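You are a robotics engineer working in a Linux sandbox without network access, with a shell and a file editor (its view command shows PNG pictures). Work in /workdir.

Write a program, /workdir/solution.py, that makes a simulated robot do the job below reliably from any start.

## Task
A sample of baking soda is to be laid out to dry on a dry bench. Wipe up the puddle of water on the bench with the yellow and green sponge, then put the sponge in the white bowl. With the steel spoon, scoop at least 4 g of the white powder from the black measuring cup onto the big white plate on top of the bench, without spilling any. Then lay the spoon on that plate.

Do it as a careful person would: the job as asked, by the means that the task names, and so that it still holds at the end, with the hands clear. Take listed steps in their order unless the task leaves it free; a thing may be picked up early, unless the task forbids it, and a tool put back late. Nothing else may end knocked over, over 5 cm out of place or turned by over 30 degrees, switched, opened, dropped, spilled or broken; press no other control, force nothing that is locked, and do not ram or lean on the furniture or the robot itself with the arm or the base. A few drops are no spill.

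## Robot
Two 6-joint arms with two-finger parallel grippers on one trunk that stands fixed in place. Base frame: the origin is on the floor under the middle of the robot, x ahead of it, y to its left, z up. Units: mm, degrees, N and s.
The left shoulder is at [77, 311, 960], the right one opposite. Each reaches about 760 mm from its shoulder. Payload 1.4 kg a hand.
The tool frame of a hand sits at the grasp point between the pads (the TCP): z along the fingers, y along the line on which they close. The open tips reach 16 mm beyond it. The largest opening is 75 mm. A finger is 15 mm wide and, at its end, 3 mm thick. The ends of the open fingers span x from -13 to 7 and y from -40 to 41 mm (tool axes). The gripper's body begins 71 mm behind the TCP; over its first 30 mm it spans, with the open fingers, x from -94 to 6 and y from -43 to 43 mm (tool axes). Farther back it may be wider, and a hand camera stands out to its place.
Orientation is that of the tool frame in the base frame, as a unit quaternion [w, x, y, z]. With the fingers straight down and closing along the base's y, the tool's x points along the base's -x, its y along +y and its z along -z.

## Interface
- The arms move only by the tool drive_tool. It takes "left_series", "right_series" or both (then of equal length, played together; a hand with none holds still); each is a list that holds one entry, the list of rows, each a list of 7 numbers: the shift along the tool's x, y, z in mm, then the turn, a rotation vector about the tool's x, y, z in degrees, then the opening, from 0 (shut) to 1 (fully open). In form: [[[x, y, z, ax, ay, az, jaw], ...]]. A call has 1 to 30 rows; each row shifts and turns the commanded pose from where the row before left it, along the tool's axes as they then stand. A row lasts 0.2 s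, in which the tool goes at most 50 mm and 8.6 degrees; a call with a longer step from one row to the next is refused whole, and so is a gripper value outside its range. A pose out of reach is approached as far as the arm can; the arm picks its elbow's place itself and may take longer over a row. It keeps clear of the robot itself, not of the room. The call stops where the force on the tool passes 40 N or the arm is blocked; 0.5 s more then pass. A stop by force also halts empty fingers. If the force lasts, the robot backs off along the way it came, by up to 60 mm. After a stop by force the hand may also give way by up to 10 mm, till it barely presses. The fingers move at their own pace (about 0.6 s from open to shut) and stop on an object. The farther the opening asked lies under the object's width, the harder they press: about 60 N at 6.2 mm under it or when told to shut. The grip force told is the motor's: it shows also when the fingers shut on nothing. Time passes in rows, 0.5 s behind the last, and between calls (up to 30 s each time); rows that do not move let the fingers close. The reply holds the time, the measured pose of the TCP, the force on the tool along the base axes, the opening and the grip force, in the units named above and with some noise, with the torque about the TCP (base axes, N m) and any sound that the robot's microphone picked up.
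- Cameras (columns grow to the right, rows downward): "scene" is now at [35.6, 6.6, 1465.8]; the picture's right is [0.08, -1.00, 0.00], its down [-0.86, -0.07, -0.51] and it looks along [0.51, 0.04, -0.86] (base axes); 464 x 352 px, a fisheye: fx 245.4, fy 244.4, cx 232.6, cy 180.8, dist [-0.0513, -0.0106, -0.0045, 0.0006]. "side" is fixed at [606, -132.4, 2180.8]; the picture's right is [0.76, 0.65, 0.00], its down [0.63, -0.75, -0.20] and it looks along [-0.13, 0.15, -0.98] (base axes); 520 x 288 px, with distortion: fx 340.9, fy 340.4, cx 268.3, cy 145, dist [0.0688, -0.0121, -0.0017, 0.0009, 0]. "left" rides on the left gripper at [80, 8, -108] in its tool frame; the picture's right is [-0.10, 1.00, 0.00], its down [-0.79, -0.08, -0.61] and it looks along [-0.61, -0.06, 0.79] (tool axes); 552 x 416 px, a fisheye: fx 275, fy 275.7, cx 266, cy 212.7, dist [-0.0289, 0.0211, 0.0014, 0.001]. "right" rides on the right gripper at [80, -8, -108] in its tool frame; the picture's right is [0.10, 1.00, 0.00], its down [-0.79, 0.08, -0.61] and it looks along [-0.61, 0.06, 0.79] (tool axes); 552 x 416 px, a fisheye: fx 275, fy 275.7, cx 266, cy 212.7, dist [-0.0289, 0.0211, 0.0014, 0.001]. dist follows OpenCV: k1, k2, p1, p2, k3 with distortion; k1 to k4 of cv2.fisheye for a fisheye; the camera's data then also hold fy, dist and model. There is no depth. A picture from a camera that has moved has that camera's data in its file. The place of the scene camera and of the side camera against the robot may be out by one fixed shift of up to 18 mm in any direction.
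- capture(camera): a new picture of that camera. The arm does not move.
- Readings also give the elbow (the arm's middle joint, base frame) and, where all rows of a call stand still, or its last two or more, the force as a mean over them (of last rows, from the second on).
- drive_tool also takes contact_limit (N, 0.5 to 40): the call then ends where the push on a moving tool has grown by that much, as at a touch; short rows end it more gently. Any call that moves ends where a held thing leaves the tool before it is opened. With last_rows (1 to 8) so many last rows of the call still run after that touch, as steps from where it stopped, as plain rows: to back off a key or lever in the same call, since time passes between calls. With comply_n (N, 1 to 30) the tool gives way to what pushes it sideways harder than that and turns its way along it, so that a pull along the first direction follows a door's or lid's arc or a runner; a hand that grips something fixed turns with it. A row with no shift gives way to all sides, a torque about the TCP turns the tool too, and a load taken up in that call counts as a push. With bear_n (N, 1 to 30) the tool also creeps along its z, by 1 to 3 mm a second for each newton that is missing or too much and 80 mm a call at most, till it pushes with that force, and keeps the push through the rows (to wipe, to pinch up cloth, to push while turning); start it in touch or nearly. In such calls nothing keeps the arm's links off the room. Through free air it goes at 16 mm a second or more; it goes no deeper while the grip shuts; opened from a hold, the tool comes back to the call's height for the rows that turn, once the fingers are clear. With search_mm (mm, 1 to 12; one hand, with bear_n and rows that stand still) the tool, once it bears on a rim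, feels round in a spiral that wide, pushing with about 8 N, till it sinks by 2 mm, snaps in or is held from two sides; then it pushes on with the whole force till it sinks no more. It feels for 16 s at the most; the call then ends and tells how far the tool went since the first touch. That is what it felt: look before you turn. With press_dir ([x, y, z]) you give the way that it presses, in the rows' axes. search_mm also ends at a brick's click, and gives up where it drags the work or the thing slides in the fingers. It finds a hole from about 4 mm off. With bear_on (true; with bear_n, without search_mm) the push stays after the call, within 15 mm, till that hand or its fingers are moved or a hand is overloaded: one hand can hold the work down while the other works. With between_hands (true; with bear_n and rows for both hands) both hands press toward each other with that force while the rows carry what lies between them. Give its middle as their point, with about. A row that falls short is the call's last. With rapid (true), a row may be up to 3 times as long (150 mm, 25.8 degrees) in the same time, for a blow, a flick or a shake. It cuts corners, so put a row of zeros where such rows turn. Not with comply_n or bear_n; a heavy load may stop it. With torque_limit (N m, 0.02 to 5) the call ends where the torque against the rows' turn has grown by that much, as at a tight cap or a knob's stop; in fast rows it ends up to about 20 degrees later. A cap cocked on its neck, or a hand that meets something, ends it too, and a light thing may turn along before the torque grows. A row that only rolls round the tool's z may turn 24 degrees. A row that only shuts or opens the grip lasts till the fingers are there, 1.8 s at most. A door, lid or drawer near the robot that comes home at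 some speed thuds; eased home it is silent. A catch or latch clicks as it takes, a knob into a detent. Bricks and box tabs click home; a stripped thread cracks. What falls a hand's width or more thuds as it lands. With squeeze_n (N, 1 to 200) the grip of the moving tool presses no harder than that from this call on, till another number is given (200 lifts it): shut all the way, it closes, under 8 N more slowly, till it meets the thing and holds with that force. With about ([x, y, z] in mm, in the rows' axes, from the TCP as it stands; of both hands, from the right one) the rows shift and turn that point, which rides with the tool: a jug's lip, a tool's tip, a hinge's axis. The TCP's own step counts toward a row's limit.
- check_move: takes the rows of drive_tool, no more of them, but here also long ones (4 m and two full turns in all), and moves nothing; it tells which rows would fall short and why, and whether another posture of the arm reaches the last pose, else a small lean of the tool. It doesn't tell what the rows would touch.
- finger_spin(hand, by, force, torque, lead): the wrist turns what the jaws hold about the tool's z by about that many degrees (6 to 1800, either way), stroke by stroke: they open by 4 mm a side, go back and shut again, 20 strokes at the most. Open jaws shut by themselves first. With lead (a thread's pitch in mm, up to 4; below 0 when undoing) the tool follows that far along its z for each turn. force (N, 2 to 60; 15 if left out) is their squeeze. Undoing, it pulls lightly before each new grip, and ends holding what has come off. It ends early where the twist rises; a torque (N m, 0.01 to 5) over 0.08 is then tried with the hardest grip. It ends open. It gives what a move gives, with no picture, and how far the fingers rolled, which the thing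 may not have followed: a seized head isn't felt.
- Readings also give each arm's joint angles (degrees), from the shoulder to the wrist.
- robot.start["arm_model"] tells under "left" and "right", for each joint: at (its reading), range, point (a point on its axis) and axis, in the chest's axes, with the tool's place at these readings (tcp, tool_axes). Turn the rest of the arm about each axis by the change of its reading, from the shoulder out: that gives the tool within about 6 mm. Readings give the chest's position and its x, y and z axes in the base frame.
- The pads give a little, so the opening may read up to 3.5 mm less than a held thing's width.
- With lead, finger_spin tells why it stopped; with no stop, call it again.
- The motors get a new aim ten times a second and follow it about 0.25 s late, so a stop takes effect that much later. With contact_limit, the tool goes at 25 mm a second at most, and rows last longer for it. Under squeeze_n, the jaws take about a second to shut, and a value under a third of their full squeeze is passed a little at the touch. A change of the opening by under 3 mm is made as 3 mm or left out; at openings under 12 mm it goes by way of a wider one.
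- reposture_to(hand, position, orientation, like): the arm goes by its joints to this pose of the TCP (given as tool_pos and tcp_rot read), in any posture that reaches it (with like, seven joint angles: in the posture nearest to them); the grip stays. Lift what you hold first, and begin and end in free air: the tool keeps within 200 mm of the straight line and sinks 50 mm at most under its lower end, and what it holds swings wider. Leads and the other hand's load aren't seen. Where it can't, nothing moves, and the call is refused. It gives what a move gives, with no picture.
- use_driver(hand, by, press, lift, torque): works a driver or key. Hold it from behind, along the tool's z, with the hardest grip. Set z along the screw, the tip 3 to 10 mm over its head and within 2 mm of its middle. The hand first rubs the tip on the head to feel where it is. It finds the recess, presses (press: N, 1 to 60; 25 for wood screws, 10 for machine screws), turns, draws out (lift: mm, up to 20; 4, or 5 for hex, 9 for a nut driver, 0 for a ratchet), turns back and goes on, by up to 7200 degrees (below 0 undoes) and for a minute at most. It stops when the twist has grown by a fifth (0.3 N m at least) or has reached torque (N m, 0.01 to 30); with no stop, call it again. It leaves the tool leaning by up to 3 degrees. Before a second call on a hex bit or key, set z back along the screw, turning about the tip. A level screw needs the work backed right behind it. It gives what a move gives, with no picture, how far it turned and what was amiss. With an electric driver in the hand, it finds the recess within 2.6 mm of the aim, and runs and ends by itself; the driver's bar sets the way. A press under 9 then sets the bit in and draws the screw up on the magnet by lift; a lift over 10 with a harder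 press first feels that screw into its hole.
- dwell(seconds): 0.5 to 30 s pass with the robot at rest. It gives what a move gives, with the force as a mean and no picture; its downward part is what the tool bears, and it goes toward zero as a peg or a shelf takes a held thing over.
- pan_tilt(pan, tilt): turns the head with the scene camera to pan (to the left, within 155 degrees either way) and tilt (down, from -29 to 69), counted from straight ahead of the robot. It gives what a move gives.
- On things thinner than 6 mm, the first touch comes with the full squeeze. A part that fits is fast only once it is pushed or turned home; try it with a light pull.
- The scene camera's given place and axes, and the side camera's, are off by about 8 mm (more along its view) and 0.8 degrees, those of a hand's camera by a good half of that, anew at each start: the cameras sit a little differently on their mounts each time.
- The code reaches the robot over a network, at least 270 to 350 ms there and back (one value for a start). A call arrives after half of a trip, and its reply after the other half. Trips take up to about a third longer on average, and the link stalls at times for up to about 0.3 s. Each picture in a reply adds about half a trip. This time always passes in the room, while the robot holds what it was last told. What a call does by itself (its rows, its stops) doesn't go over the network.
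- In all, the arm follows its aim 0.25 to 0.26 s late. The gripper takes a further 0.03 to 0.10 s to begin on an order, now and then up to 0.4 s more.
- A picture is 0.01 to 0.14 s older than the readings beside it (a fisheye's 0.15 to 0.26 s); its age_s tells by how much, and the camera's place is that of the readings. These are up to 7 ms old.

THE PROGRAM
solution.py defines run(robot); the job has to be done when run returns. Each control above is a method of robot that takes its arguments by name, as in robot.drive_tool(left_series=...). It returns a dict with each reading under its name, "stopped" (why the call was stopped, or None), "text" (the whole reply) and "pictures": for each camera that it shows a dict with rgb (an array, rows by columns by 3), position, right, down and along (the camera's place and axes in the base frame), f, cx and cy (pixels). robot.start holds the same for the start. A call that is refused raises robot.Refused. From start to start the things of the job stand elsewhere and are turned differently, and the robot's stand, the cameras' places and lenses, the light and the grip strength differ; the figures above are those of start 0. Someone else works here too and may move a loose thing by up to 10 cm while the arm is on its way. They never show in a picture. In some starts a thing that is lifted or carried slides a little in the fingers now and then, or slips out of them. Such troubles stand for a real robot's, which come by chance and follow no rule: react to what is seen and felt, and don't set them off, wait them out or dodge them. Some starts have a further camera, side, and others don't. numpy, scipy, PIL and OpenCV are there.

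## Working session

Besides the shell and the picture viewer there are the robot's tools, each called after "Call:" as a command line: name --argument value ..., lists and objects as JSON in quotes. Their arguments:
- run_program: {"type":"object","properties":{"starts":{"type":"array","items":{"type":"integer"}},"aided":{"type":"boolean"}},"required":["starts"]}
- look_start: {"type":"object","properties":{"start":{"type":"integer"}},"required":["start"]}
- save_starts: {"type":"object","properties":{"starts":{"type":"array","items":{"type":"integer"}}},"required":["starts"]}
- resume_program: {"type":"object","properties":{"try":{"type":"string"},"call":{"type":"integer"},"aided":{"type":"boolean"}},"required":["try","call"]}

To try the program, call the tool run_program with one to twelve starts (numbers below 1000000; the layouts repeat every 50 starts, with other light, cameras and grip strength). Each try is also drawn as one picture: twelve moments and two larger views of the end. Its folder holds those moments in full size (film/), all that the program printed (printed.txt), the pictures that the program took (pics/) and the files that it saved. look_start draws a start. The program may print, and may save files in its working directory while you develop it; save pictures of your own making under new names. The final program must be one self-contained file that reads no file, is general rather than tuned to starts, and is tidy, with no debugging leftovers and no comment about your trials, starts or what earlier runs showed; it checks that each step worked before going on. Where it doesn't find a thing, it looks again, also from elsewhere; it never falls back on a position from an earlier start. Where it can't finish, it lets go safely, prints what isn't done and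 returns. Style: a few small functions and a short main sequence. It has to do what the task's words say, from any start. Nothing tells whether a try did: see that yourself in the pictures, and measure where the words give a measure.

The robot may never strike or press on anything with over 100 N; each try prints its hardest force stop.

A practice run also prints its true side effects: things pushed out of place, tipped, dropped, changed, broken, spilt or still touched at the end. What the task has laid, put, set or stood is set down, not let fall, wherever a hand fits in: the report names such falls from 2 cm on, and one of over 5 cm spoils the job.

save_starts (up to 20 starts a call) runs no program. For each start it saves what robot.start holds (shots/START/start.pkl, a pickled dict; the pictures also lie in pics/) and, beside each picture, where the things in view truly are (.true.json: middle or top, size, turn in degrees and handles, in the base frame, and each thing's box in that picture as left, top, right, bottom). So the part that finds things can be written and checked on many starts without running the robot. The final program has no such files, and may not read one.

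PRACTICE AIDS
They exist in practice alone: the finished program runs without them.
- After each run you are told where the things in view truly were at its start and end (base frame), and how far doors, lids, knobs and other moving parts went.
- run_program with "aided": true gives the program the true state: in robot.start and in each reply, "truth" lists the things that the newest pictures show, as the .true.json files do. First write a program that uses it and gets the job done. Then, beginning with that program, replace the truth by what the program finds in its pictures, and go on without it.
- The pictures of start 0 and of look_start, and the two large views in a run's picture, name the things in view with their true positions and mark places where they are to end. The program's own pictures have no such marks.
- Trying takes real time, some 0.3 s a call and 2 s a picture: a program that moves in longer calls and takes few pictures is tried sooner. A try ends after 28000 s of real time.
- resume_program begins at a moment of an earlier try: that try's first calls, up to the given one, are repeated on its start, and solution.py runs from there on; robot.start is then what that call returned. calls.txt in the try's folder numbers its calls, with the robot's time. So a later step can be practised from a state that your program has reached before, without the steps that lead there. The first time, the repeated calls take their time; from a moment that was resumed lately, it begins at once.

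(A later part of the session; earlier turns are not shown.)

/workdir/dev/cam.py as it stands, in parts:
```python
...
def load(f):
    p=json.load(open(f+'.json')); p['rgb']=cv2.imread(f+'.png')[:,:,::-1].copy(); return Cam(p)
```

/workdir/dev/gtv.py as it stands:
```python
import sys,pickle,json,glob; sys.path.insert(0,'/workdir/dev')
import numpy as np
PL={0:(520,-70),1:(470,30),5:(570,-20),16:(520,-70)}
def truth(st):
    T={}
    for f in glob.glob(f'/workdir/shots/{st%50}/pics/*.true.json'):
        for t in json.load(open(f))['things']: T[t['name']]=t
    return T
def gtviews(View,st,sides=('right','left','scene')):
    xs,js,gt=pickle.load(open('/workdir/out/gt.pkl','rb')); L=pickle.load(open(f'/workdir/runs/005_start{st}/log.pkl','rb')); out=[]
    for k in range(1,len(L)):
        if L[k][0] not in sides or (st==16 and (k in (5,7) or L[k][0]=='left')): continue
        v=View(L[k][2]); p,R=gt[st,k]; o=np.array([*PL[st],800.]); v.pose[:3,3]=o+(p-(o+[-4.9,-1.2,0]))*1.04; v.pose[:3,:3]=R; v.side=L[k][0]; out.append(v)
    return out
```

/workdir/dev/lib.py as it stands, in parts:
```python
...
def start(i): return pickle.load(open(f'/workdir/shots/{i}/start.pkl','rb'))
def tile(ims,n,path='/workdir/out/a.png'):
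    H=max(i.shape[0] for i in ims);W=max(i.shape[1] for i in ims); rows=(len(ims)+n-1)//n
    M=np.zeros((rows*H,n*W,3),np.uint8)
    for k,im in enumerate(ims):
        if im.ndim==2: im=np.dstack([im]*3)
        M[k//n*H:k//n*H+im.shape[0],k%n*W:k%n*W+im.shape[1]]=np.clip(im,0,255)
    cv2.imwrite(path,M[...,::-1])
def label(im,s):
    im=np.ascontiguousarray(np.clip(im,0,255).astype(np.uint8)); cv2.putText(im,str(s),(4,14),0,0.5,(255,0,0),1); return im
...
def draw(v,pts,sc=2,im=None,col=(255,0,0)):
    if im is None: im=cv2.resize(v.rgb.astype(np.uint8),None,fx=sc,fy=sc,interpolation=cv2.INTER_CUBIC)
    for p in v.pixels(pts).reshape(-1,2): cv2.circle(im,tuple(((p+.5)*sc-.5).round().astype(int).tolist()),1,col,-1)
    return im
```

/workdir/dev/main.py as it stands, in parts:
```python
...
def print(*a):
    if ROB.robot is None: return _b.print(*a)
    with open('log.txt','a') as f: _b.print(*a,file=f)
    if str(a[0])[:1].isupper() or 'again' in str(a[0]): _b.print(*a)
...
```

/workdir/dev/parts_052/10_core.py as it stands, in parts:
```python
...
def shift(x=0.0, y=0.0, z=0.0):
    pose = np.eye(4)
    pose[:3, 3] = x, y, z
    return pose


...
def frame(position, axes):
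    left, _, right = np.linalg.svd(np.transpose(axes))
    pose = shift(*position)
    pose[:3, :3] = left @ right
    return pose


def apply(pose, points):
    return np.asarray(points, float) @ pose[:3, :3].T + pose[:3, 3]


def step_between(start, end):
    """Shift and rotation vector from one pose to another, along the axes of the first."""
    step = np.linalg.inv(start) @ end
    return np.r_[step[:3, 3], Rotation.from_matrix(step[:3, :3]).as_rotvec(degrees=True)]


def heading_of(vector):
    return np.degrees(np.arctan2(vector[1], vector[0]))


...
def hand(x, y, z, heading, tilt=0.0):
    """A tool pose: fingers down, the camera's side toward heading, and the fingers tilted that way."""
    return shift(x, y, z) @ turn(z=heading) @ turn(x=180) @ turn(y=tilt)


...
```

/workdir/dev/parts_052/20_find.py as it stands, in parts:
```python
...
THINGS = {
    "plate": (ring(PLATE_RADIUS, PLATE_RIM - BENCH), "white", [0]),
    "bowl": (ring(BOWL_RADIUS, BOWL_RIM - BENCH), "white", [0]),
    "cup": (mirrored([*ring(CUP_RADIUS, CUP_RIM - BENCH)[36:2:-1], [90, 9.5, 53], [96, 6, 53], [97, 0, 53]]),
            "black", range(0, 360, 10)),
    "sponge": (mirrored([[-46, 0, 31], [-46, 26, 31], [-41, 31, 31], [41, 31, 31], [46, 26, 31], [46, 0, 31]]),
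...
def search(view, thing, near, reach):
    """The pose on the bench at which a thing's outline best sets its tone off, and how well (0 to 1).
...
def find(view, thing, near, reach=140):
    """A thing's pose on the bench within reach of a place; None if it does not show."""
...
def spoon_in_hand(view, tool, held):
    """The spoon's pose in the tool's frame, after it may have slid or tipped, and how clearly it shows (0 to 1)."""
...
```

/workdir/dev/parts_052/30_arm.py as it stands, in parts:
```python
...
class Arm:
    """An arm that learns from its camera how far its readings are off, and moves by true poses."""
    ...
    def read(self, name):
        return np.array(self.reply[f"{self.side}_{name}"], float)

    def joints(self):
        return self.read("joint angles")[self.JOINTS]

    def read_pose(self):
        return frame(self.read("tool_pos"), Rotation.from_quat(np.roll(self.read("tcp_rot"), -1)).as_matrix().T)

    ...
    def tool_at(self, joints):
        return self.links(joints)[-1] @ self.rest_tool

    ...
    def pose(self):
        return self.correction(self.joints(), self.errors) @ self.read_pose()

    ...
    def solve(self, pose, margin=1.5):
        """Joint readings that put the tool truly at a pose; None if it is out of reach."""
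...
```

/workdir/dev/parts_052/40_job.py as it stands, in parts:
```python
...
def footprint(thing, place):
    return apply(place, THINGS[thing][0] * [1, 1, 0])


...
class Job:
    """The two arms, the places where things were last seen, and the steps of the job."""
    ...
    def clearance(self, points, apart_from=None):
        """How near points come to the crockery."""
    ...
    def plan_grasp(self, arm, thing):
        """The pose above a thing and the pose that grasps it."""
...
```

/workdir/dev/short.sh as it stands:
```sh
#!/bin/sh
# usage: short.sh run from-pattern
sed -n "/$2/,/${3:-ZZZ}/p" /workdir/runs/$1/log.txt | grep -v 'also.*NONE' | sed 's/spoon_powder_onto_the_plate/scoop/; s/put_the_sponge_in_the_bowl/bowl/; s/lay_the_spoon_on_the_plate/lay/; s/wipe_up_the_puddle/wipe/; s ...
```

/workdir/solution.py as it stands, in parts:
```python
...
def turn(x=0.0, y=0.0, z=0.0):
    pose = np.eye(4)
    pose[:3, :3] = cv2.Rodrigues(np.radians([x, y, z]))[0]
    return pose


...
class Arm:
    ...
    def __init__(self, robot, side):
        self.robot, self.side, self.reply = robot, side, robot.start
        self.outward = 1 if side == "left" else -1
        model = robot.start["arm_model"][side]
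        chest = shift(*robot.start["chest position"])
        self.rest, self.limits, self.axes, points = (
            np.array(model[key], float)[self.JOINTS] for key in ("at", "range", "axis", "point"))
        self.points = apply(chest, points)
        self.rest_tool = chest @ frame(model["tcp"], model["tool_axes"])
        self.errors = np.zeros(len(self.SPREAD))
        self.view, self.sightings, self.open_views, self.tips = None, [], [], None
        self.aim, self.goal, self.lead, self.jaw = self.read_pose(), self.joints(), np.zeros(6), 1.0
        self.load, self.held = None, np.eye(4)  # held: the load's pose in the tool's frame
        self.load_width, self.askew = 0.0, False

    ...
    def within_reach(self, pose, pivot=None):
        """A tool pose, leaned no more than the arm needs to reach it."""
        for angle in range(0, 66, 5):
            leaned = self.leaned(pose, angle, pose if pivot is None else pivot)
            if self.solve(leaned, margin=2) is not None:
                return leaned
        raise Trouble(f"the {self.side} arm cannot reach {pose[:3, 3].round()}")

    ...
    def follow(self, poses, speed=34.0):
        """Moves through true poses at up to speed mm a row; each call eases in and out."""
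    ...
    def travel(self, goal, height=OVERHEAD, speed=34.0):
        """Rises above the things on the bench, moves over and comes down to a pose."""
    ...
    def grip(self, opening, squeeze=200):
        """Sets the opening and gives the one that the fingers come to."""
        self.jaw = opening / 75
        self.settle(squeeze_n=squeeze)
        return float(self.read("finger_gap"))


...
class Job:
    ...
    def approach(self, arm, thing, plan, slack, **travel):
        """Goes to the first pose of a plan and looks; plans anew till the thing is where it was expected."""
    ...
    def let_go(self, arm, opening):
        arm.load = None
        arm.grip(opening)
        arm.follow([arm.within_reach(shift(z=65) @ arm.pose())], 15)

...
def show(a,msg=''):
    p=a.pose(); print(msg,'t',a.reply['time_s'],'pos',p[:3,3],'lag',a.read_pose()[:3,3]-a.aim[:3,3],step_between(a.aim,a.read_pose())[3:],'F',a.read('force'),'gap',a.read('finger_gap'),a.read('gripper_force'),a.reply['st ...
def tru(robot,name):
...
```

Call:
run_program --starts '[1014,1085]'

```text
start 1014: the program ran to its end; ended at 346 s after 128 calls; force stops 0; side effects: none; picture: runs/054_start1014/film.png
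truly, at the start (base frame, mm): sponge middle [491.0, 254.0, 816.0]; used cereal bowl middle [670.0, 130.0, 834.0], turned -90.0 degrees; spoon middle [330.0, -150.0, 809.0], turned -90.0 degrees; measuring cup middle [500.0, -333.0, 828.0], turned -148.0 degrees; dinner plate middle [520.0, -70.0, 812.0], turned -90.0 degrees; cutlery basket middle [446.0, 746.0, 833.0], turned 0.0 degrees; left bench drawer middle [490.0, 132.0, 674.0], slid to 0.0 (shut 0.0, open 420.0)
truly, at the end (base frame, mm): sponge middle [670.0, 130.0, 841.0]; used cereal bowl middle [670.0, 130.0, 834.0], turned -90.0 degrees; spoon middle [490.0, -112.0, 823.0], turned 107.0 degrees; measuring cup middle [500.0, -333.0, 828.0], turned -148.0 degrees; dinner plate middle [520.0, -70.0, 812.0], turned -90.0 degrees; used mug middle [400.0, -718.0, 847.0], turned -90.0 degrees; right bench drawer middle [490.0, -513.0, 674.0], slid to 0.0 (shut 0.0, open 420.0); cutlery basket middle [446.0, 746.0, 833.0], turned 0.0 degrees
truly, parts that move: left bench drawer slides from 0 (shut) to 420 (open) mm: 0 at the start, 0 to 0 on the way, 0 at the end; right bench drawer slides from 0 (shut) to 420 (open) mm: 0 at the start, 0 to 0 on the way, 0 at the end; spray bottle trigger turns from 0 (shut) to 20 (open) degrees: -0 at the start, -0 to -0 on the way, -0 at the end; kitchen scale tare button slides from 0 (shut) to 2 (open) mm: -0 at the start, -0 to -0 on the way, -0 at the end
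About 14 g of powder are on the plate.
The job is done.

start 1085: the program ran to its end; ended at 326 s after 123 calls; force stops 0; side effects: none; picture: runs/054_start1085/film.png
truly, at the start (base frame, mm): sponge middle [567.0, 415.0, 816.0]; used cereal bowl middle [686.0, 261.0, 834.0], turned 6.0 degrees; spoon middle [384.0, 35.0, 809.0], turned -93.0 degrees; measuring cup middle [549.0, -222.0, 828.0], turned -12.0 degrees; dinner plate middle [570.0, 30.0, 812.0], turned -90.0 degrees
truly, at the end (base frame, mm): sponge middle [693.0, 260.0, 841.0]; used cereal bowl middle [686.0, 261.0, 834.0], turned 6.0 degrees; spoon middle [538.0, -10.0, 822.0], turned 115.0 degrees; measuring cup middle [548.0, -220.0, 828.0], turned -12.0 degrees; dinner plate middle [570.0, 30.0, 812.0], turned -90.0 degrees; used mug middle [450.0, -618.0, 847.0], turned -90.0 degrees; right bench drawer middle [540.0, -413.0, 674.0], slid to 0.0 (shut 0.0, open 420.0)
truly, parts that move: right bench drawer slides from 0 (shut) to 420 (open) mm: 0 at the start, 0 to 0 on the way, 0 at the end; left bench drawer slides from 0 (shut) to 420 (open) mm: 0 at the start, 0 to 0 on the way, 0 at the end; spray bottle trigger turns from 0 (shut) to 20 (open) degrees: -0 at the start, -0 to -0 on the way, -0 at the end; detergent flap release slides from 0 (shut) to 3 (open) mm: -0 at the start, -0 to -0 on the way, -0 at the end; kitchen scale tare button slides from 0 (shut) to 2 (open) mm: -0 at the start, -0 to -0 on the way, -0 at the end
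About 18 g of powder are on the plate.
The job is done.
```

```bash
cd /workdir && ls runs/053_start1014/pics | grep png | tr '\n' ' '; echo; cat runs/053_start1014/pics/$(ls runs/053_start1014/pics | grep right.json | sed -n 5p); echo; ls runs/053_start1085/pics | grep png | tr '\n' ' '; echo; sh dev/short.sh 054_start1085 'park l' | tail -50
cat > dev/pv.py <<'E'
exec(open('/workdir/dev/lib.py').read())
# pv.py run cam from to ncols scale
run,cam,a,b,n,sc=sys.argv[1:7]
fs=[f for f in sorted(glob.glob(f'/workdir/runs/{run}/pics/*_{cam}.png')) if int(a)<=int(os.path.basename(f)[:3])<=int(b)]
tile([label(cv2.resize(cv2.imread(f)[...,::-1][:300],None,fx=float(sc),fy=float(sc),interpolation=cv2.INTER_AREA),os.path.basename(f)[:3]) for f in fs],int(n))
E
python3 dev/pv.py 053_start1014 right 70 215 5 0.62
```

```text
000_left.png 000_right.png 000_scene.png 000_side.png 001_left.png 002_right.png 009_scene.png 013_left.png 017_left.png 021_left.png 025_left.png 030_left.png 043_left.png 062_left.png 067_left.png 078_left.png 085_right.png 088_right.png 092_right.png 098_right.png 102_right.png 105_right.png 109_right.png 125_right.png 131_right.png 142_right.png 159_right.png 164_right.png 175_right.png 191_right.png 196_right.png 220_right.png 225_right.png 240_right.png 245_right.png 270_right.png 274_right.png 289_right.png 294_right.png 303_right.png 309_scene.png 312_right.png 318_scene.png 321_right.png 324_right.png 327_right.png 332_right.png 346_right.png 351_right.png 372_right.png 376_right.png 389_right.png 395_right.png 398_right.png 408_right.png 
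{"position": [256.5, -229.9, 1068.8], "right": [-0.3973, 0.9173, -0.0264], "down": [0.7174, 0.3284, 0.6144], "along": [0.5723, 0.2251, -0.7885], "f": 275.0, "cx": 266.0, "cy": 212.7, "fy": 275.7, "dist": [-0.0289, 0.0211, 0.0014, 0.001], "model": "fisheye", "age_s": 0.256}
000_left.png 000_right.png 000_scene.png 000_side.png 001_left.png 002_right.png 010_scene.png 014_left.png 018_left.png 022_left.png 026_left.png 031_left.png 043_left.png 060_left.png 064_left.png 075_left.png 082_right.png 085_right.png 089_right.png 095_right.png 098_right.png 111_right.png 115_right.png 
[50] 112s bowl l [680. 255. 852.] miss [-0. 1. -1.] F [-10. 1. -0.] gap 42.1 
[54] 120s bowl/let_go l [680. 256. 907.] miss [-0. 0. -8.] F [10. 1. 1.] gap 70.0 
[56] 124s is_put_away/look_at l [618. 260. 935.] miss [1. 0. 3.] F [-2. -1. -2.] gap 70.0 
 also plate view 10 [562.9 22.6 800. 0.1] 0.8 1.0 OK
 also bowl view 10 [681.3 255.6 800. -7.6] 0.47 0.78 OK
 green view 10 0.65
[59] 132s park l [ 250. 428. 1000.] miss [-0. 2. -0.] F [3. 1. 2.] gap 70.0 
[61] 138s locate/look_at r [ 458. -39. 1027.] miss [ 1. 2. -1.] F [ 1. -1. 0.] gap 75.1 
 also cup view 11 [ 524.7 -214. 800. -11.6] 0.84 1.0 OK
 find plate view 11 [575.5 31.6 800. 1. ] 0.71 1.0 OK
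[64] 143s locate/look_at r [ 507. -225. 961.] miss [ 1. -2. 3.] F [-1. 0. -0.] gap 75.1 
 also plate view 12 [571.9 24.2 800. -1.8] 0.72 1.0 OK
 find cup view 12 [ 522. -221. 800. -11.9] 0.73 1.0 OK
[67] 149s pick_up/locate/look_at r [387. -40. 958.] miss [-2. 0. -2.] F [ 3. 3. -0.] gap 75.1 
 also plate view 13 [572.1 28.6 800. -1.6] 0.81 1.0 OK
 also cup view 13 [ 521.6 -215.3 800. -12.2] 0.75 1.0 OK
 find spoon view 13 [383.4 -29.4 800. -92.7] 0.74 0.99 OK
[72] 161s pick_up/approach r [387. 50. 863.] miss [-0. -1. -2.] F [4. 4. 0.] gap 30.2 
 also plate view 14 [575.5 30.5 800. 0.2] 0.68 1.0 OK
 find spoon view 14 [383.4 -27.3 800. -92.9] 0.61 0.97 OK
[75] 170s pick_up r [388. 54. 820.] miss [0. 2. 3.] F [-1. -1. 1.] gap 30.2 
[79] 178s pick_up r [387. 52. 860.] miss [-0. -1. -5.] F [ 6. 6. -0.] gap 8.5 
[82] 190s scoop/sight_spoon r [ 408. -421. 904.] miss [ 1. -1. -2.] F [ 5. -1. 0.] gap 8.5 
 inhand view 15 0.94 [ 0.3 0.3 2.7 0. -1.4 0.2] along -81
[85] 198s scoop/approach r [ 536. -277. 908.] miss [0. 0. 2.] F [-6. 0. -3.] gap 8.5 
 also cup view 16 [ 521. -217.9 800. -11.8] 0.76 0.97 OK
 find cup view 16 [ 521. -217.9 800. -11.8] 0.76 0.97 OK
[92] 233s scoop r [ 543. -304. 906.] miss [ 0. -1. -0.] F [-1. 1. 0.] gap 8.5 
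[94] 242s scoop/approach r [545. -69. 898.] miss [-2. -1. -1.] F [ 5. 1. -0.] gap 8.5 
 also plate view 17 [569.2 27.9 800. 0.1] 0.83 1.0 OK
 find plate view 17 [569.2 27.9 800. 0.1] 0.83 1.0 OK
[100] 268s scoop r [583. 38. 938.] miss [-1. 2. 2.] F [ 4. 4. -0.] gap 8.5 
[103] 281s scoop r [540. -72. 898.] miss [-1. -0. -2.] F [7. 2. 0.] gap 8.5 
[105] 286s scoop/approach r [499. -57. 903.] miss [-3. 0. -0.] F [-1. -1. -1.] gap 8.5 
 also plate view 18 [570.7 28. 800. -0.1] 0.82 1.0 OK
 find plate view 18 [570.7 28. 800. -0.1] 0.82 1.0 OK
About 18 g of powder are on the plate.
[108] 292s lay/approach r [546. -31. 900.] miss [1. 1. 6.] F [-6. -4. -2.] gap 8.5 
 also plate view 19 [571.8 27.4 800. 0. ] 0.86 1.0 OK
 find plate view 19 [571.8 27.4 800. 0. ] 0.86 1.0 OK
[111] 298s lay r [548. -30. 836.] miss [1. 2. 2.] F [-3. -2. -0.] gap 8.5 
[115] 305s lay/let_go r [547. -30. 896.] miss [-2. 0. -5.] F [ 4. 1. -1.] gap 26.5 
[117] 313s is_put_away/look_at r [500. -17. 969.] miss [-0. 1. 1.] F [5. 4. 2.] gap 26.5 
 also plate view 20 [574. 32. 800. 0.2] 0.74 1.0 OK
 also cup view 20 [ 522. -213.5 800. -11.6] 0.35 0.6 OK
[120] 318s check_for_spill/look_at r [ 497. -159. 986.] miss [ 3. -1. 1.] F [2. 0. 1.] gap 26.5 
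 also plate view 21 [571.5 25. 800. -1.1] 0.79 1.0 OK
 also cup view 21 [ 520. -217.7 800. -11.8] 0.73 1.0 OK
[123] 326s park r [ 248. -425. 1000.] miss [-2. 1. 0.] F [ 2. -0. 2.] gap 26.5 
The job is done.
```

View /workdir/out/a.png

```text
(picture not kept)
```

```bash
cd /workdir && python3 dev/pv.py 053_start1014 right 216 420 5 0.62; cat runs/053_start1014/printed.txt | head -30; grep -n capture runs/053_start1014/calls.txt | sed -n '11,60p' | cut -d: -f2 | tr '\n' ';'
```

```text
Trying again, as the spoon lay where it could not be grasped.
Trying again, as the spoon did not sit right in the fingers.
Trying again, as the spoon did not sit right in the fingers.
Trying again, as the spoon twisted in the fingers.
Trying again, as the spoon lay where it could not be grasped.
Trying again, as the spoon twisted in the fingers.
Trying again, as the spoon lay where it could not be grasped.
Trying again, as the spoon slipped out of the fingers.
Trying again, as the spoon lay where it could not be grasped.
Trying again, as the spoon twisted in the fingers.
Trying again, as the spoon lay where it could not be grasped.
Trying again, as the spoon did not sit right in the fingers.
Stopping, as the work with the spoon has not come out right.
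Not done: spoon powder onto the plate
Not done: lay the spoon on the plate
49 119.1 s capture;58 136.4 s capture;63 151.2 s capture;66 156.6 s capture;69 163.1 s capture;74 175.2 s capture;77 184.2 s capture;80 191.5 s capture;83 197.4 s capture;96 230.9 s capture;101 242.3 s capture;111 268.5 s capture;125 312.3 s capture;129 321.6 s capture;139 347.9 s capture;153 392.5 s capture;157 402.2 s capture;179 470.9 s capture;183 479.2 s capture;197 511.4 s capture;202 523.2 s capture;224 593.3 s capture;228 601.6 s capture;242 634.2 s capture;247 646.7 s capture;255 665.8 s capture;261 678.6 s capture;264 685.6 s capture;270 699.1 s capture;273 706.1 s capture;276 714.2 s capture;279 722.1 s capture;284 731.2 s capture;297 766.0 s capture;302 778.4 s capture;321 830.6 s capture;325 838.9 s capture;338 868.7 s capture;343 881.5 s capture;346 887.3 s capture;356 913.9 s capture;
```

View /workdir/out/a.png

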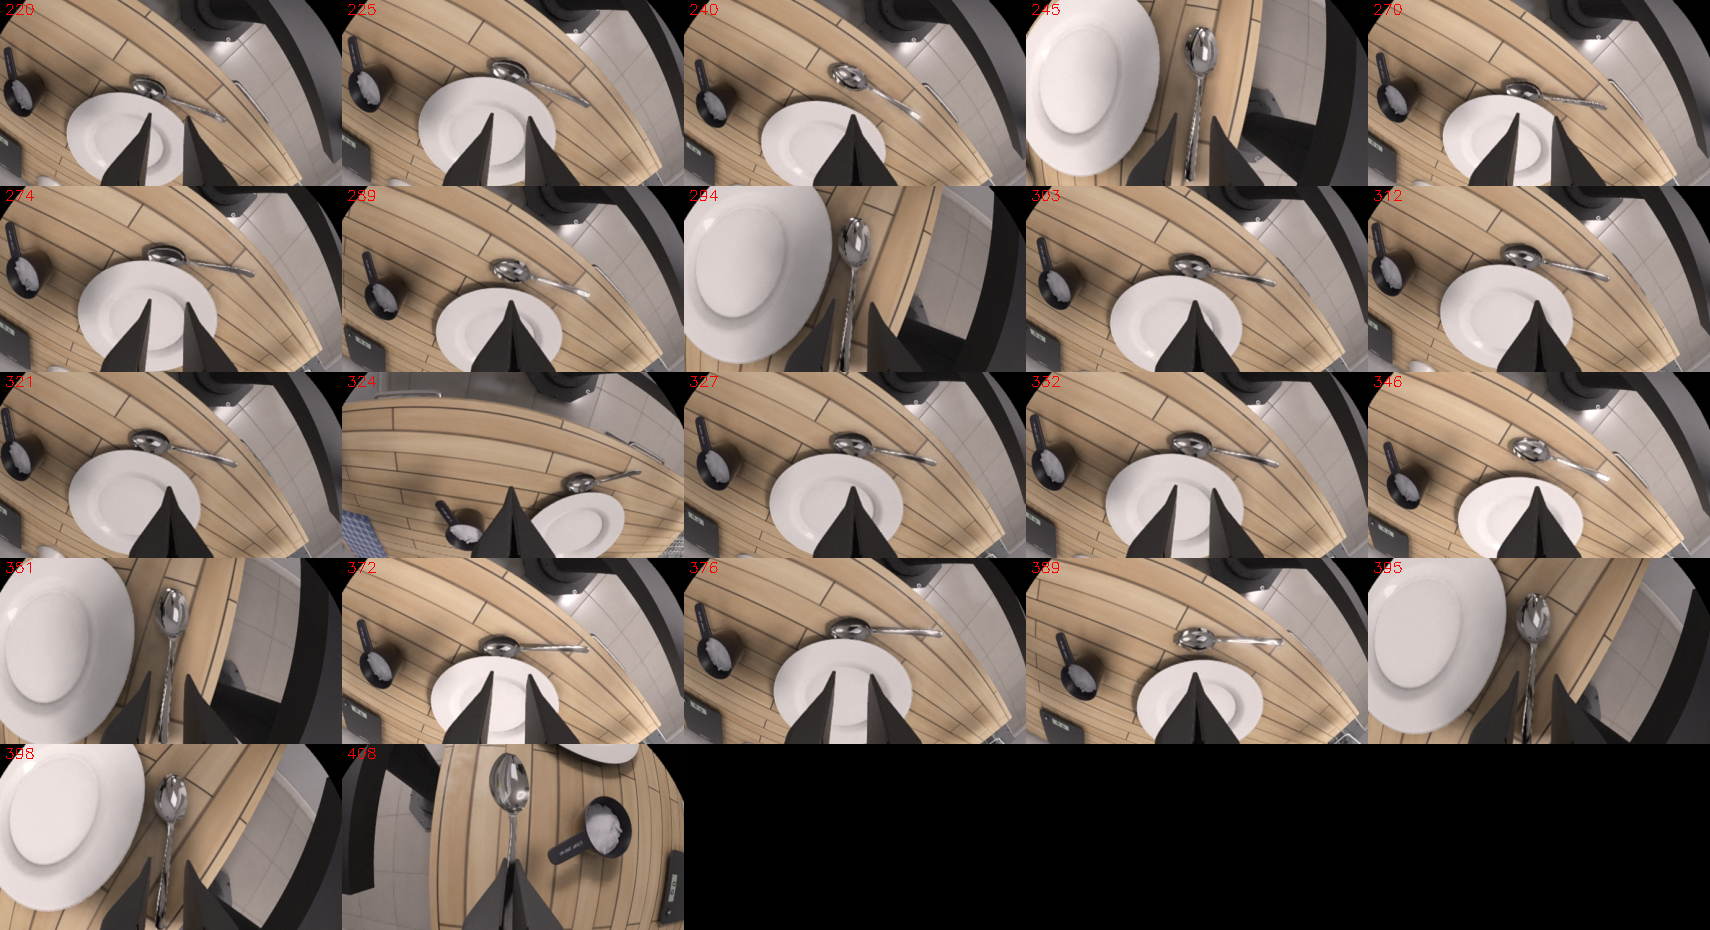

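```bash
cd /workdir && cat > dev/grasps.py <<'E'
import re,glob,os,sys,numpy as np
num=lambda s: np.array([float(x) for x in re.findall(r'-?\d+\.?\d*',s)])
for f in sorted(glob.glob('/workdir/runs/*/log.txt')):
    run=f.split('/')[-2]
    if int(run[:3])<int(sys.argv[1]) or 45<=int(run[:3])<=52: continue
    L=open(f).read().splitlines(); sp=None; thing=None
    for i,l in enumerate(L):
        m=re.search(r'find (spoon|sponge) view \d+ (\[.*?\]).*OK',l)
        if m: thing=m[1]; sp=num(m[2])
        m=re.match(r'\[(\d+)\] \d+s pick_up ([lr]) (\[.*?\]) miss (\[.*?\]) F (\[.*?\]) gap (\S+)',l)
        if m and thing=='spoon' and float(m[6])>20:
            p,miss,F=num(m[3]),num(m[4]),num(m[5]); h=np.radians(sp[3]); d=p[:2]-sp[:2]
            al,la=d@[np.cos(h),np.sin(h)],d@[-np.sin(h),np.cos(h)]
            out=''; gap=''
            for k in L[i+1:i+14]:
                g=re.match(r'\[\d+\] \d+s pick_up [lr] .* gap (\S+)',k)
                if g and not gap: gap=g[1]
                if 'inhand' in k: v=num(k.split('view')[1]); out=f'share {v[1]:.2f} d {v[2:5]} roll {v[5]:5.1f} pitch {v[6]:5.1f} al {v[8]:.0f}'
                if 'again' in k: out+=' '+k[26:46]; break
                if 'scoop/approach' in k or 'plate/approach' in k: break
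            print(run,f'{m[1]:>3} xy {sp[0]:.0f} {sp[1]:5.0f} h {sp[3]:4.0f} al {al:4.0f} lat {la:4.1f} z {p[2]-800:.0f} mz {miss[2]:2.0f} Fz {F[2]:3.0f} gap {gap}',out)
E
python3 dev/grasps.py 34 | sed 's/_start/ /; s/  */ /g'
```

```text
Traceback (most recent call last):
  File "/workdir/dev/grasps.py", line 18, in <module>
    if 'inhand' in k: v=num(k.split('view')[1]); out=f'share {v[1]:.2f} d {v[2:5]} roll {v[5]:5.1f} pitch {v[6]:5.1f} al {v[8]:.0f}'
                                                                                                                          ~^^^
IndexError: index 8 is out of bounds for axis 0 with size 8
```

```bash
cd /workdir && sed -i 's/al {v\[8\]:.0f}/al {v[-1]:.0f}/; s/ d {v\[2:5\]}//; s/share //' dev/grasps.py && python3 dev/grasps.py 34 | sed 's/_start/ /; s/  */ /g; s/roll/r/; s/pitch/p/; s/ xy//; s/gap/g/; s/ in the f.*//; s/ out of.*//' > out/g.txt; wc -l out/g.txt; cat out/g.txt
```

```text
47 out/g.txt
034 14 78 353 -289 h -90 al -78 lat -0.3 z 18 mz -0 Fz 1 g 7.8 1.00 r 0.2 p 1.4 al -0
034 15 75 319 34 h 94 al -81 lat -0.9 z 19 mz -0 Fz 2 g 8.1 0.94 r 0.1 p 2.0 al -1
034 20 74 270 -185 h 98 al -81 lat 0.9 z 18 mz -1 Fz 2 g 8.1 0.99 r -1.4 p 2.5 al -0
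034 4 78 265 -79 h 106 al -79 lat 0.3 z 19 mz -0 Fz 2 g 8.1 0.93 r 0.2 p 1.0 al -0
034 42 82 335 -223 h -88 al -77 lat -1.3 z 30 mz 12 Fz 7 g 6.9 0.98 r -24.0 p 4.1 al -3
034 45 78 254 -178 h -92 al -80 lat -1.1 z 20 mz 1 Fz 1 g 7.9 0.79 r 15.6 p 5.0 al 3
035 12 79 414 -175 h -90 al -80 lat -0.6 z 18 mz 0 Fz 2 g 7.8 1.00 r 0.9 p -10.2 al -75
035 26 74 332 -163 h -91 al -79 lat -0.9 z 19 mz 1 Fz 3 g 8.1 1.00 r 1.1 p 2.6 al -79
035 38 77 348 -61 h -99 al -80 lat 0.8 z 19 mz 2 Fz 1 g 8.1 0.94 r 0.2 p 6.8 al -79
035 42 75 279 -209 h -90 al -78 lat 0.2 z 21 mz 2 Fz 1 g 7.9 1.00 r 0.0 p 5.4 al -81
035 45 74 277 -111 h -90 al -81 lat 1.9 z 20 mz 1 Fz 3 g 8.2 1.00 r 0.8 p 3.0 al -83
035 47 78 288 -87 h 91 al -79 lat 0.6 z 19 mz 0 Fz 2 g 7.8 0.97 r -0.3 p 1.5 al -83
035 48 74 335 -161 h -90 al -77 lat -1.6 z 20 mz 1 Fz 1 g 8.2 0.97 r 0.0 p 1.3 al -77
035 49 75 257 -250 h -78 al -80 lat -0.8 z 19 mz -0 Fz 2 g 8.4 1.00 r 2.3 p 7.4 al -77
036 42 94 316 -206 h -88 al -80 lat -0.4 z 16 mz -0 Fz 2 g 8.2 0.92 r 14.2 p -1.2 al -81
036 42 149 337 -204 h -75 al -80 lat 1.1 z 19 mz 1 Fz 1 g 7.9 1.00 r 0.3 p 0.2 al -80
037 2 111 270 -32 h 86 al -79 lat 1.7 z 18 mz -1 Fz 2 g 7.8 1.00 r -3.8 p -0.1 al -84
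037 9 112 347 -105 h -100 al -82 lat 0.6 z 19 mz 1 Fz 3 g 8.4 0.92 r 2.9 p -0.4 al -79
038 151 78 264 -3 h 94 al -81 lat 1.6 z 18 mz -1 Fz 2 g 8.3 0.99 r 0.7 p 4.0 al -84
038 153 74 307 -144 h 94 al -81 lat 1.0 z 19 mz -0 Fz 2 g 0.0 slipped
038 153 90 315 -152 h 93 al -80 lat -0.6 z 19 mz 0 Fz 1 g 7.5 1.00 r 16.0 p 3.1 al -83 did not sit right i
038 153 114 311 -151 h 95 al -80 lat -0.4 z 20 mz 1 Fz 2 g 7.0 0.99 r 20.6 p 5.2 al -81 did not sit right i
038 153 143 296 -149 h 101 al -81 lat -0.4 z 20 mz 1 Fz 2 g 7.2 0.95 r -10.5 p 1.4 al -78 did not sit right i
038 153 172 299 -149 h 100 al -80 lat -0.2 z 19 mz 0 Fz 2 g 7.2 0.97 r -6.5 p 0.9 al -78
038 156 74 325 -150 h -102 al -80 lat -1.8 z 19 mz 1 Fz 1 g 8.2 1.00 r 1.4 p -0.8 al -78
038 157 74 313 -109 h 102 al -80 lat 1.6 z 19 mz 0 Fz 2 g 8.0 0.95 r 0.1 p 2.8 al -83
038 158 74 241 -117 h 93 al -80 lat 1.6 z 19 mz -0 Fz 2 g 8.0 0.89 r -0.9 p 1.5 al -83
038 160 74 314 -95 h 98 al -80 lat 1.5 z 19 mz 0 Fz 2 g 8.1 0.99 r -0.2 p 2.4 al -84
038 161 74 374 -150 h 99 al -81 lat -0.9 z 19 mz 0 Fz 2 g 8.3 1.00 r -0.2 p 2.4 al -84
038 167 75 285 -156 h -90 al -78 lat 0.6 z 21 mz 2 Fz 1 g 8.3 0.93 r -0.1 p 0.3 al -79
038 168 86 336 -148 h -72 al -81 lat -0.7 z 20 mz 1 Fz 3 g 8.0 0.95 r 0.0 p 12.1 al -83
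038 171 77 253 -94 h 102 al -80 lat -0.0 z 19 mz 0 Fz 2 g 8.1 0.96 r -0.1 p 2.0 al -84
038 172 75 319 -142 h -73 al -80 lat 0.1 z 21 mz 2 Fz 3 g 8.2 0.95 r -0.1 p 2.5 al -77
044 169 87 289 -212 h -90 al -79 lat -1.0 z 19 mz 0 Fz 2 g 8.2 0.96 r -0.5 p 0.1 al -78
044 203 75 307 -145 h 94 al -79 lat -0.2 z 20 mz 1 Fz 1 g 7.8 0.96 r -0.9 p 2.0 al -82
044 205 86 392 -140 h -85 al -80 lat -0.2 z 19 mz 1 Fz 2 g 8.2 1.00 r -0.0 p 4.0 al -81
044 207 74 312 -110 h 102 al -80 lat 1.3 z 18 mz -1 Fz 2 g 8.0 0.90 r -0.3 p -2.2 al -83
044 209 91 402 -49 h -103 al -80 lat -0.6 z 20 mz 3 Fz 1 g 8.4 0.97 r -0.4 p -2.0 al -82
044 226 74 334 -164 h -91 al -79 lat 0.4 z 19 mz 1 Fz 3 g 8.1 0.98 r 0.3 p 2.4 al -78
044 228 75 290 -138 h -89 al -78 lat 0.9 z 21 mz 2 Fz 2 g 8.2 1.00 r 0.5 p 9.3 al -72
044 229 74 382 -139 h -75 al -80 lat 1.8 z 19 mz 0 Fz 2 g 8.1 0.99 r -2.4 p 0.6 al -81
044 243 77 365 -92 h 86 al -80 lat 1.0 z 20 mz 1 Fz 2 g 7.9 0.99 r -2.3 p 0.3 al -85
044 258 92 282 -198 h 102 al -80 lat 0.4 z 19 mz 0 Fz 2 g 7.8 0.95 r -0.1 p 3.1 al -84
044 294 86 300 -61 h -75 al -79 lat -1.8 z 20 mz 2 Fz 3 g 7.8 0.97 r -0.2 p -1.8 al -78
044 298 74 334 -161 h -90 al -79 lat -0.3 z 21 mz 2 Fz 2 g 8.2 1.00 r -0.2 p 2.7 al -79
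054 1014 81 312 -288 h -91 al -79 lat -1.0 z 18 mz -1 Fz 2 g 8.3 1.00 r -0.3 p 4.1 al -80
054 1085 75 383 -27 h -93 al -81 lat 0.5 z 20 mz 3 Fz 1 g 8.5 0.94 r 0.0 p -1.4 al -81
```

```bash
cd /workdir && cat > dev/redo.py <<'E'
exec(open('/workdir/dev/lib.py').read())
def first(run):
    r=dict(pickle.load(open(f'/workdir/runs/{run}/calls.pkl','rb'))[0][2]); return r
class Pics:
    """Feeds an arm with the saved pictures of a tidy try; start data come from a logged try of the same start."""
    def __init__(s,run,logged,side='right'):
        s.start=first(logged); s.run=run; s.side=side; s.arm=Arm(s,side); s.raw=Arm(s,side)
        p=s.start['pictures'][side]; s.mount=np.linalg.inv(s.arm.read_pose())@frame(p['position'],[p[k] for k in('right','down','along')])
        s.off=np.linalg.inv(s.raw.read_pose())@s.raw.tool_at(s.raw.joints())
    def capture(s,camera): return {'pictures':{camera:s.p}}
    def look(s,n,gap,**k):
        f=f'/workdir/runs/{s.run}/pics/{n:03d}_{s.side}'; s.p=p=json.load(open(f+'.json')); p['rgb']=cv2.imread(f+'.png')[...,::-1]
        tool=frame(p['position'],[p[k] for k in('right','down','along')])@np.linalg.inv(s.mount)
        s.raw.LEAST_BEND=0; j=s.raw.solve(tool,-1)
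        s.arm.reply={s.side+'_tool_pos':tool[:3,3],s.side+'_tcp_rot':np.roll(Rotation.from_matrix(tool[:3,:3]).as_quat(),1),s.side+'_joint angles':np.insert(j,2,0),s.side+'_finger_gap':gap}
        return s.arm.look(**k)
def ph(p): return np.r_[p[:3,3],heading_of(p[:3,0])] if p is not None else None
E
cat > dev/t50.py <<'E'
exec(open('/workdir/dev/redo.py').read())
P=Pics('053_start1014','054_start1014'); a=P.arm; J=Job.__new__(Job); J.places={'plate':shift(520,-70,800)}
sp=shift(330,-210,800); ims=[]
seq=[(2,75),(85,75),(88,75),(92,75),(98,30),(102,30),(105,30),(109,30),(125,0),(131,30),(142,8),(159,30),(164,30),(175,8),(191,30),(196,30),(220,30),(225,30),(240,0),(245,30),(270,30),(274,30),(289,0),(294,30),(303,0),(327,0),(332,30),(346,0),(351,30),(372,30),(376,30),(389,0),(395,30),(398,30),(408,8)]
for n,g in seq:
    v=P.look(n,g); T=a.pose()
    if g==8:
        h,sh=spoon_in_hand(v,T,held); print(n,'inhand',round(sh,2),'roll',round(np.degrees(np.arcsin(h[1,2])),1),'stick',round(-np.linalg.inv(h)[0,3]),step_between(held,h)); ims.append(draw(v,apply(T@h,THINGS['spoon'][0]),2)[:560,380:740]); continue
    pl=find(v,'plate',J.places['plate'])
    if pl is not None: J.places['plate']=pl
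    if n<92: continue
    s=find(v,'spoon',sp)
    if s is None: print(n,'none'); continue
    sp=s; rel=np.linalg.inv(s)@T; msg=''
    if T[2,3]<890:
        J.places['spoon']=s
        above,grasp=J.plan_grasp(a,'spoon'); g2=np.linalg.inv(s)@grasp
        msg=f'tool in spoon {rel[:3,3]} twist {heading_of(rel[:2,0]):.0f} tilt {np.degrees(np.arcsin(rel[2,0])):.0f} roll {np.degrees(np.arcsin(rel[2,1])):.0f} | plan twist {heading_of(g2[:2,0]):.0f} tilt {np.degrees(np.arcsin(g2[2,0])):.0f} joints {a.solve(grasp)}'
        held=np.linalg.inv(hand(g2[0,3],0,g2[2,3],0,np.degrees(np.arcsin(g2[2,0]))))
    print(n,ph(s),'room',round(J.clearance(footprint('spoon',s))),msg)
print(a.errors); tile(ims,3)
E
python3 dev/t50.py
```

```text
92 [ 328.8 -215.   800.   -89.3] room 49 
98 none
102 [ 370.5 -133.3  800.   -94. ] room 4 
105 [ 371.4 -129.8  800.   -93.4] room 5 
109 [ 371.8 -129.4  800.   -93.4] room 5 
125 [ 341.5 -114.8  800.   -95.1] room 30 
131 [ 341.4 -114.2  800.   -95.7] room 34 tool in spoon [-79.8   3.2  64.7] twist -0 tilt 16 roll -3 | plan twist 0 tilt 20 joints [ 51.2  59.4  59.1  78.5 102.4 -29.3]
142 inhand 0.99 roll 13.8 stick 78 [-2.9  5.4 -1.8 13.8  1.4  2.4]
159 [ 358.  -113.2  800.   -90.9] room 13 
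164 [ 356.7 -113.2  800.   -91.2] room 18 tool in spoon [-80.    3.9  69.9] twist -1 tilt 16 roll -4 | plan twist 0 tilt 20 joints [ 51.2  59.7  58.2  78.3 104.1 -33.7]
175 inhand 0.99 roll -22.4 stick 76 [ -4.4  -9.4  -1.7 -22.4   1.2  -3.3]
191 [ 344.6 -112.1  800.   -96.9] room 26 
196 [ 343.7 -111.3  800.   -97.2] room 30 tool in spoon [-81.3   3.4  69.7] twist -1 tilt 16 roll -4 | plan twist 0 tilt 20 joints [ 50.8  61.1  55.2  81.1 102.7 -28.3]
220 [ 386.1 -110.8  800.   -75.5] room 0 
225 none
240 [ 349.2 -121.2  800.   -83.2] room 25 
245 [ 349.4 -122.4  800.   -84. ] room 28 tool in spoon [-80.2   0.9  67. ] twist -1 tilt 27 roll -4 | plan twist 0 tilt 30 joints [ 55.3  61.   60.6  82.1 111.2 -34.5]
270 [ 391.7 -115.5  800.   -63.9] room 0 
274 none
289 [ 374.1 -130.9  800.   -73.8] room 5 Traceback (most recent call last):
  File "/workdir/dev/t50.py", line 17, in <module>
    above,grasp=J.plan_grasp(a,'spoon'); g2=np.linalg.inv(s)@grasp
                ~~~~~~~~~~~~^^^^^^^^^^^
  File "/workdir/parts/40_job.py", line 195, in plan_grasp
    raise Cramped(f"the {thing} lay where it could not be grasped")
Cramped: the spoon lay where it could not be grasped
```

View /workdir/out/a.png

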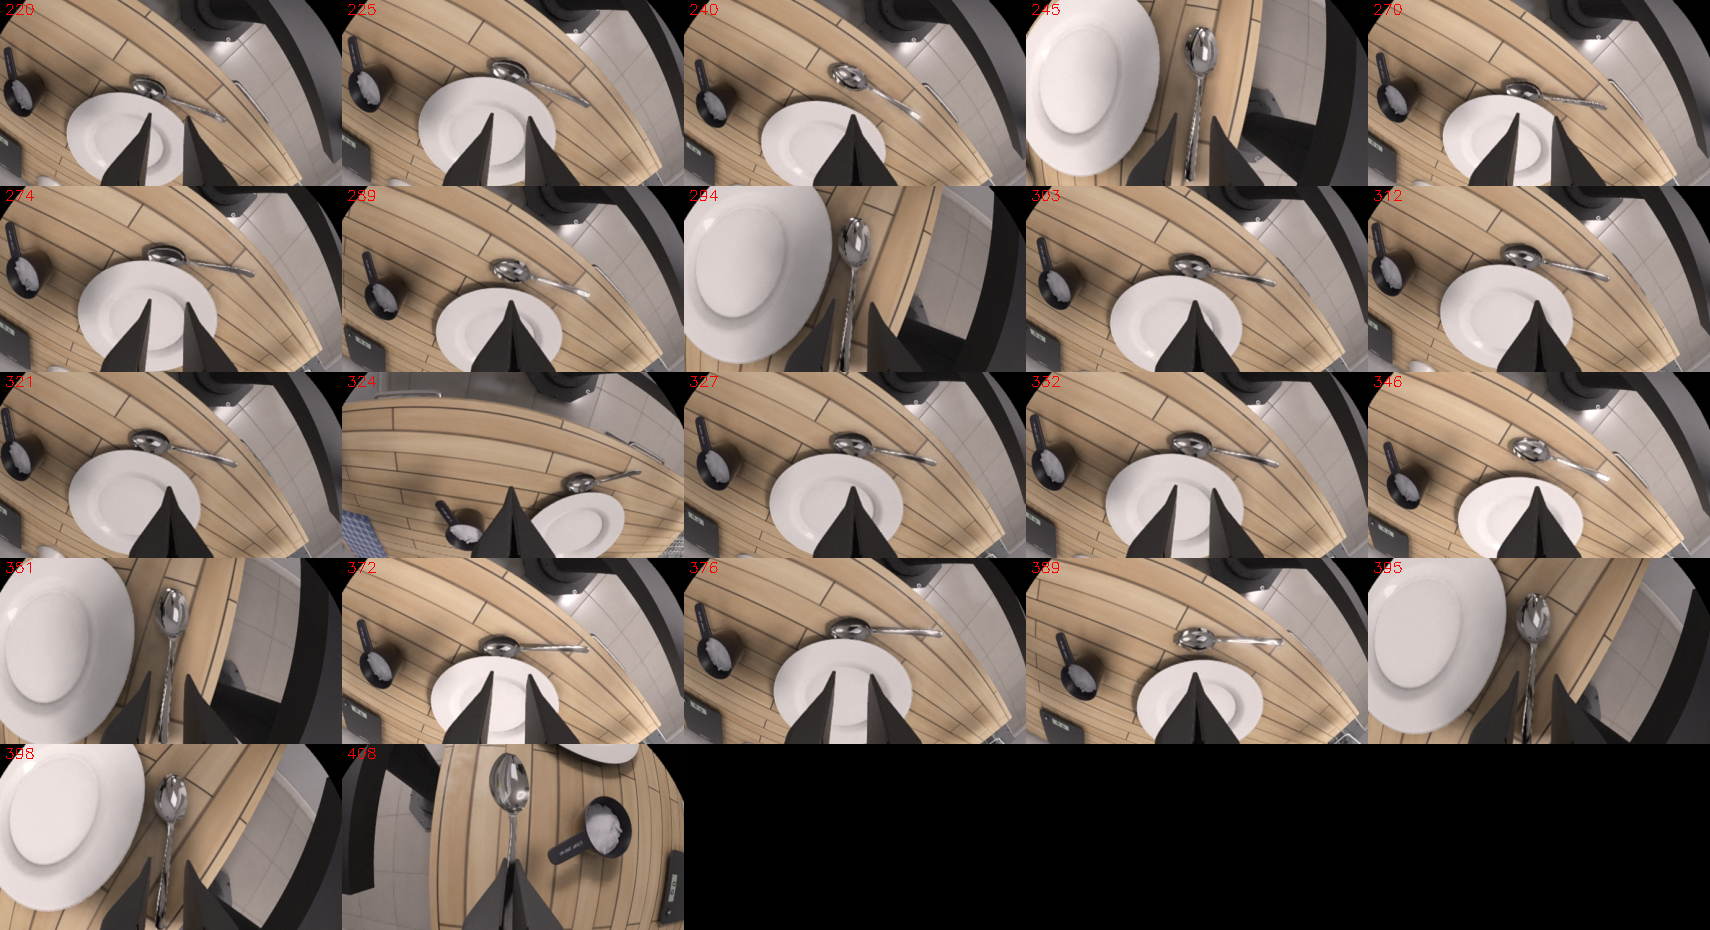

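```bash
cd /workdir && cat > dev/x6.py <<'E'


# ---- practice experiment: how the grip on the spoon depends on its height
def run(robot):
    import json,pickle
    np.set_printoptions(precision=1,suppress=True,linewidth=170)
    ns={}; exec(open('/workdir/dev/redo.py').read(),ns)
    P=ns['Pics']('053_start1014','054_start1014')
    for n,g in [(2,75),(85,75),(88,75),(92,75),(98,30),(102,30),(105,30),(109,30),(125,0),(131,30)]: P.look(n,g)
    class R:
        start=P.start; Refused=robot.Refused
        def __getattr__(s,n): return getattr(robot,n)
    job=Job(R()); a=job.arms[1]
    for k in ('errors','sightings','open_views','tips'): setattr(a,k,getattr(P.arm,k))
    a.reply=robot.start; a.jaw=0.4
    a.aim=a.read_pose(); a.goal=a.joints()
    a.reply=robot.reposture_to(hand='right',position=list(map(float,a.read('tool_pos'))),orientation=list(map(float,a.read('tcp_rot'))))
    home=shift(335,-114,800)@turn(z=-95)
    job.places={'plate':shift(520,-70,800),'spoon':home}
    def show(m): print(m,'pos',a.pose()[:3,3],'F',a.read('force'),'gap',a.read('finger_gap'),a.read('gripper_force'))
    for k,dz in enumerate((0,-3,-6,3,0,-3,-6,3)):
        try:
            a.grip(30)
            above,grasp=job.approach(a,'spoon',lambda: job.plan_grasp(a,'spoon'),6)
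            grasp=shift(z=dz)@grasp
            if k==1:
                for d in (9,6,3,0,-3,-6,-9): a.follow([shift(z=d-dz)@grasp],12); show(f'  touch {grasp[2,3]+d-dz:.1f}')
                a.follow([above],12)
            a.follow([a.within_reach(shift(z=22)@grasp),grasp],12); show(f'dz {dz} want {grasp[:3,3]}')
            w=a.grip(0,200); show('  shut')
            g=np.linalg.inv(job.places['spoon'])@a.pose()
            g=hand(g[0,3],0,g[2,3],0,np.degrees(np.arcsin(g[2,0])))
            a.load,a.load_width,a.held,a.askew='spoon',w,np.linalg.inv(g),False
            a.follow([above],12); show('  up')
            a.follow([a.within_reach(shift(-20,0,20)@above)],20)
            h,sh=spoon_in_hand(a.look(hide_load=False),a.pose(),a.held)
            print('  inhand',round(sh,2),'roll',round(np.degrees(np.arcsin(h[1,2])),1),step_between(a.held,h),a.errors[:7])
        except Hitch as e: print('  hitch',e)
        if a.load:
            pose=a.within_reach(home@np.linalg.inv(a.held)); a.askew=True
            a.travel(a.within_reach(shift(z=40)@pose),speed=14); a.follow([pose],8); job.let_go(a,30); job.places['spoon']=home
E
cat parts/[1-4]*.py dev/x6.py > solution.py && python3 -m py_compile solution.py && sed -n 99,104p runs/053_start1014/calls.txt
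```

```text
99 240.5 s drive_tool
100 241.9 s drive_tool
101 242.3 s capture
102 247.8 s drive_tool
103 249.3 s drive_tool
104 251.0 s drive_tool
```

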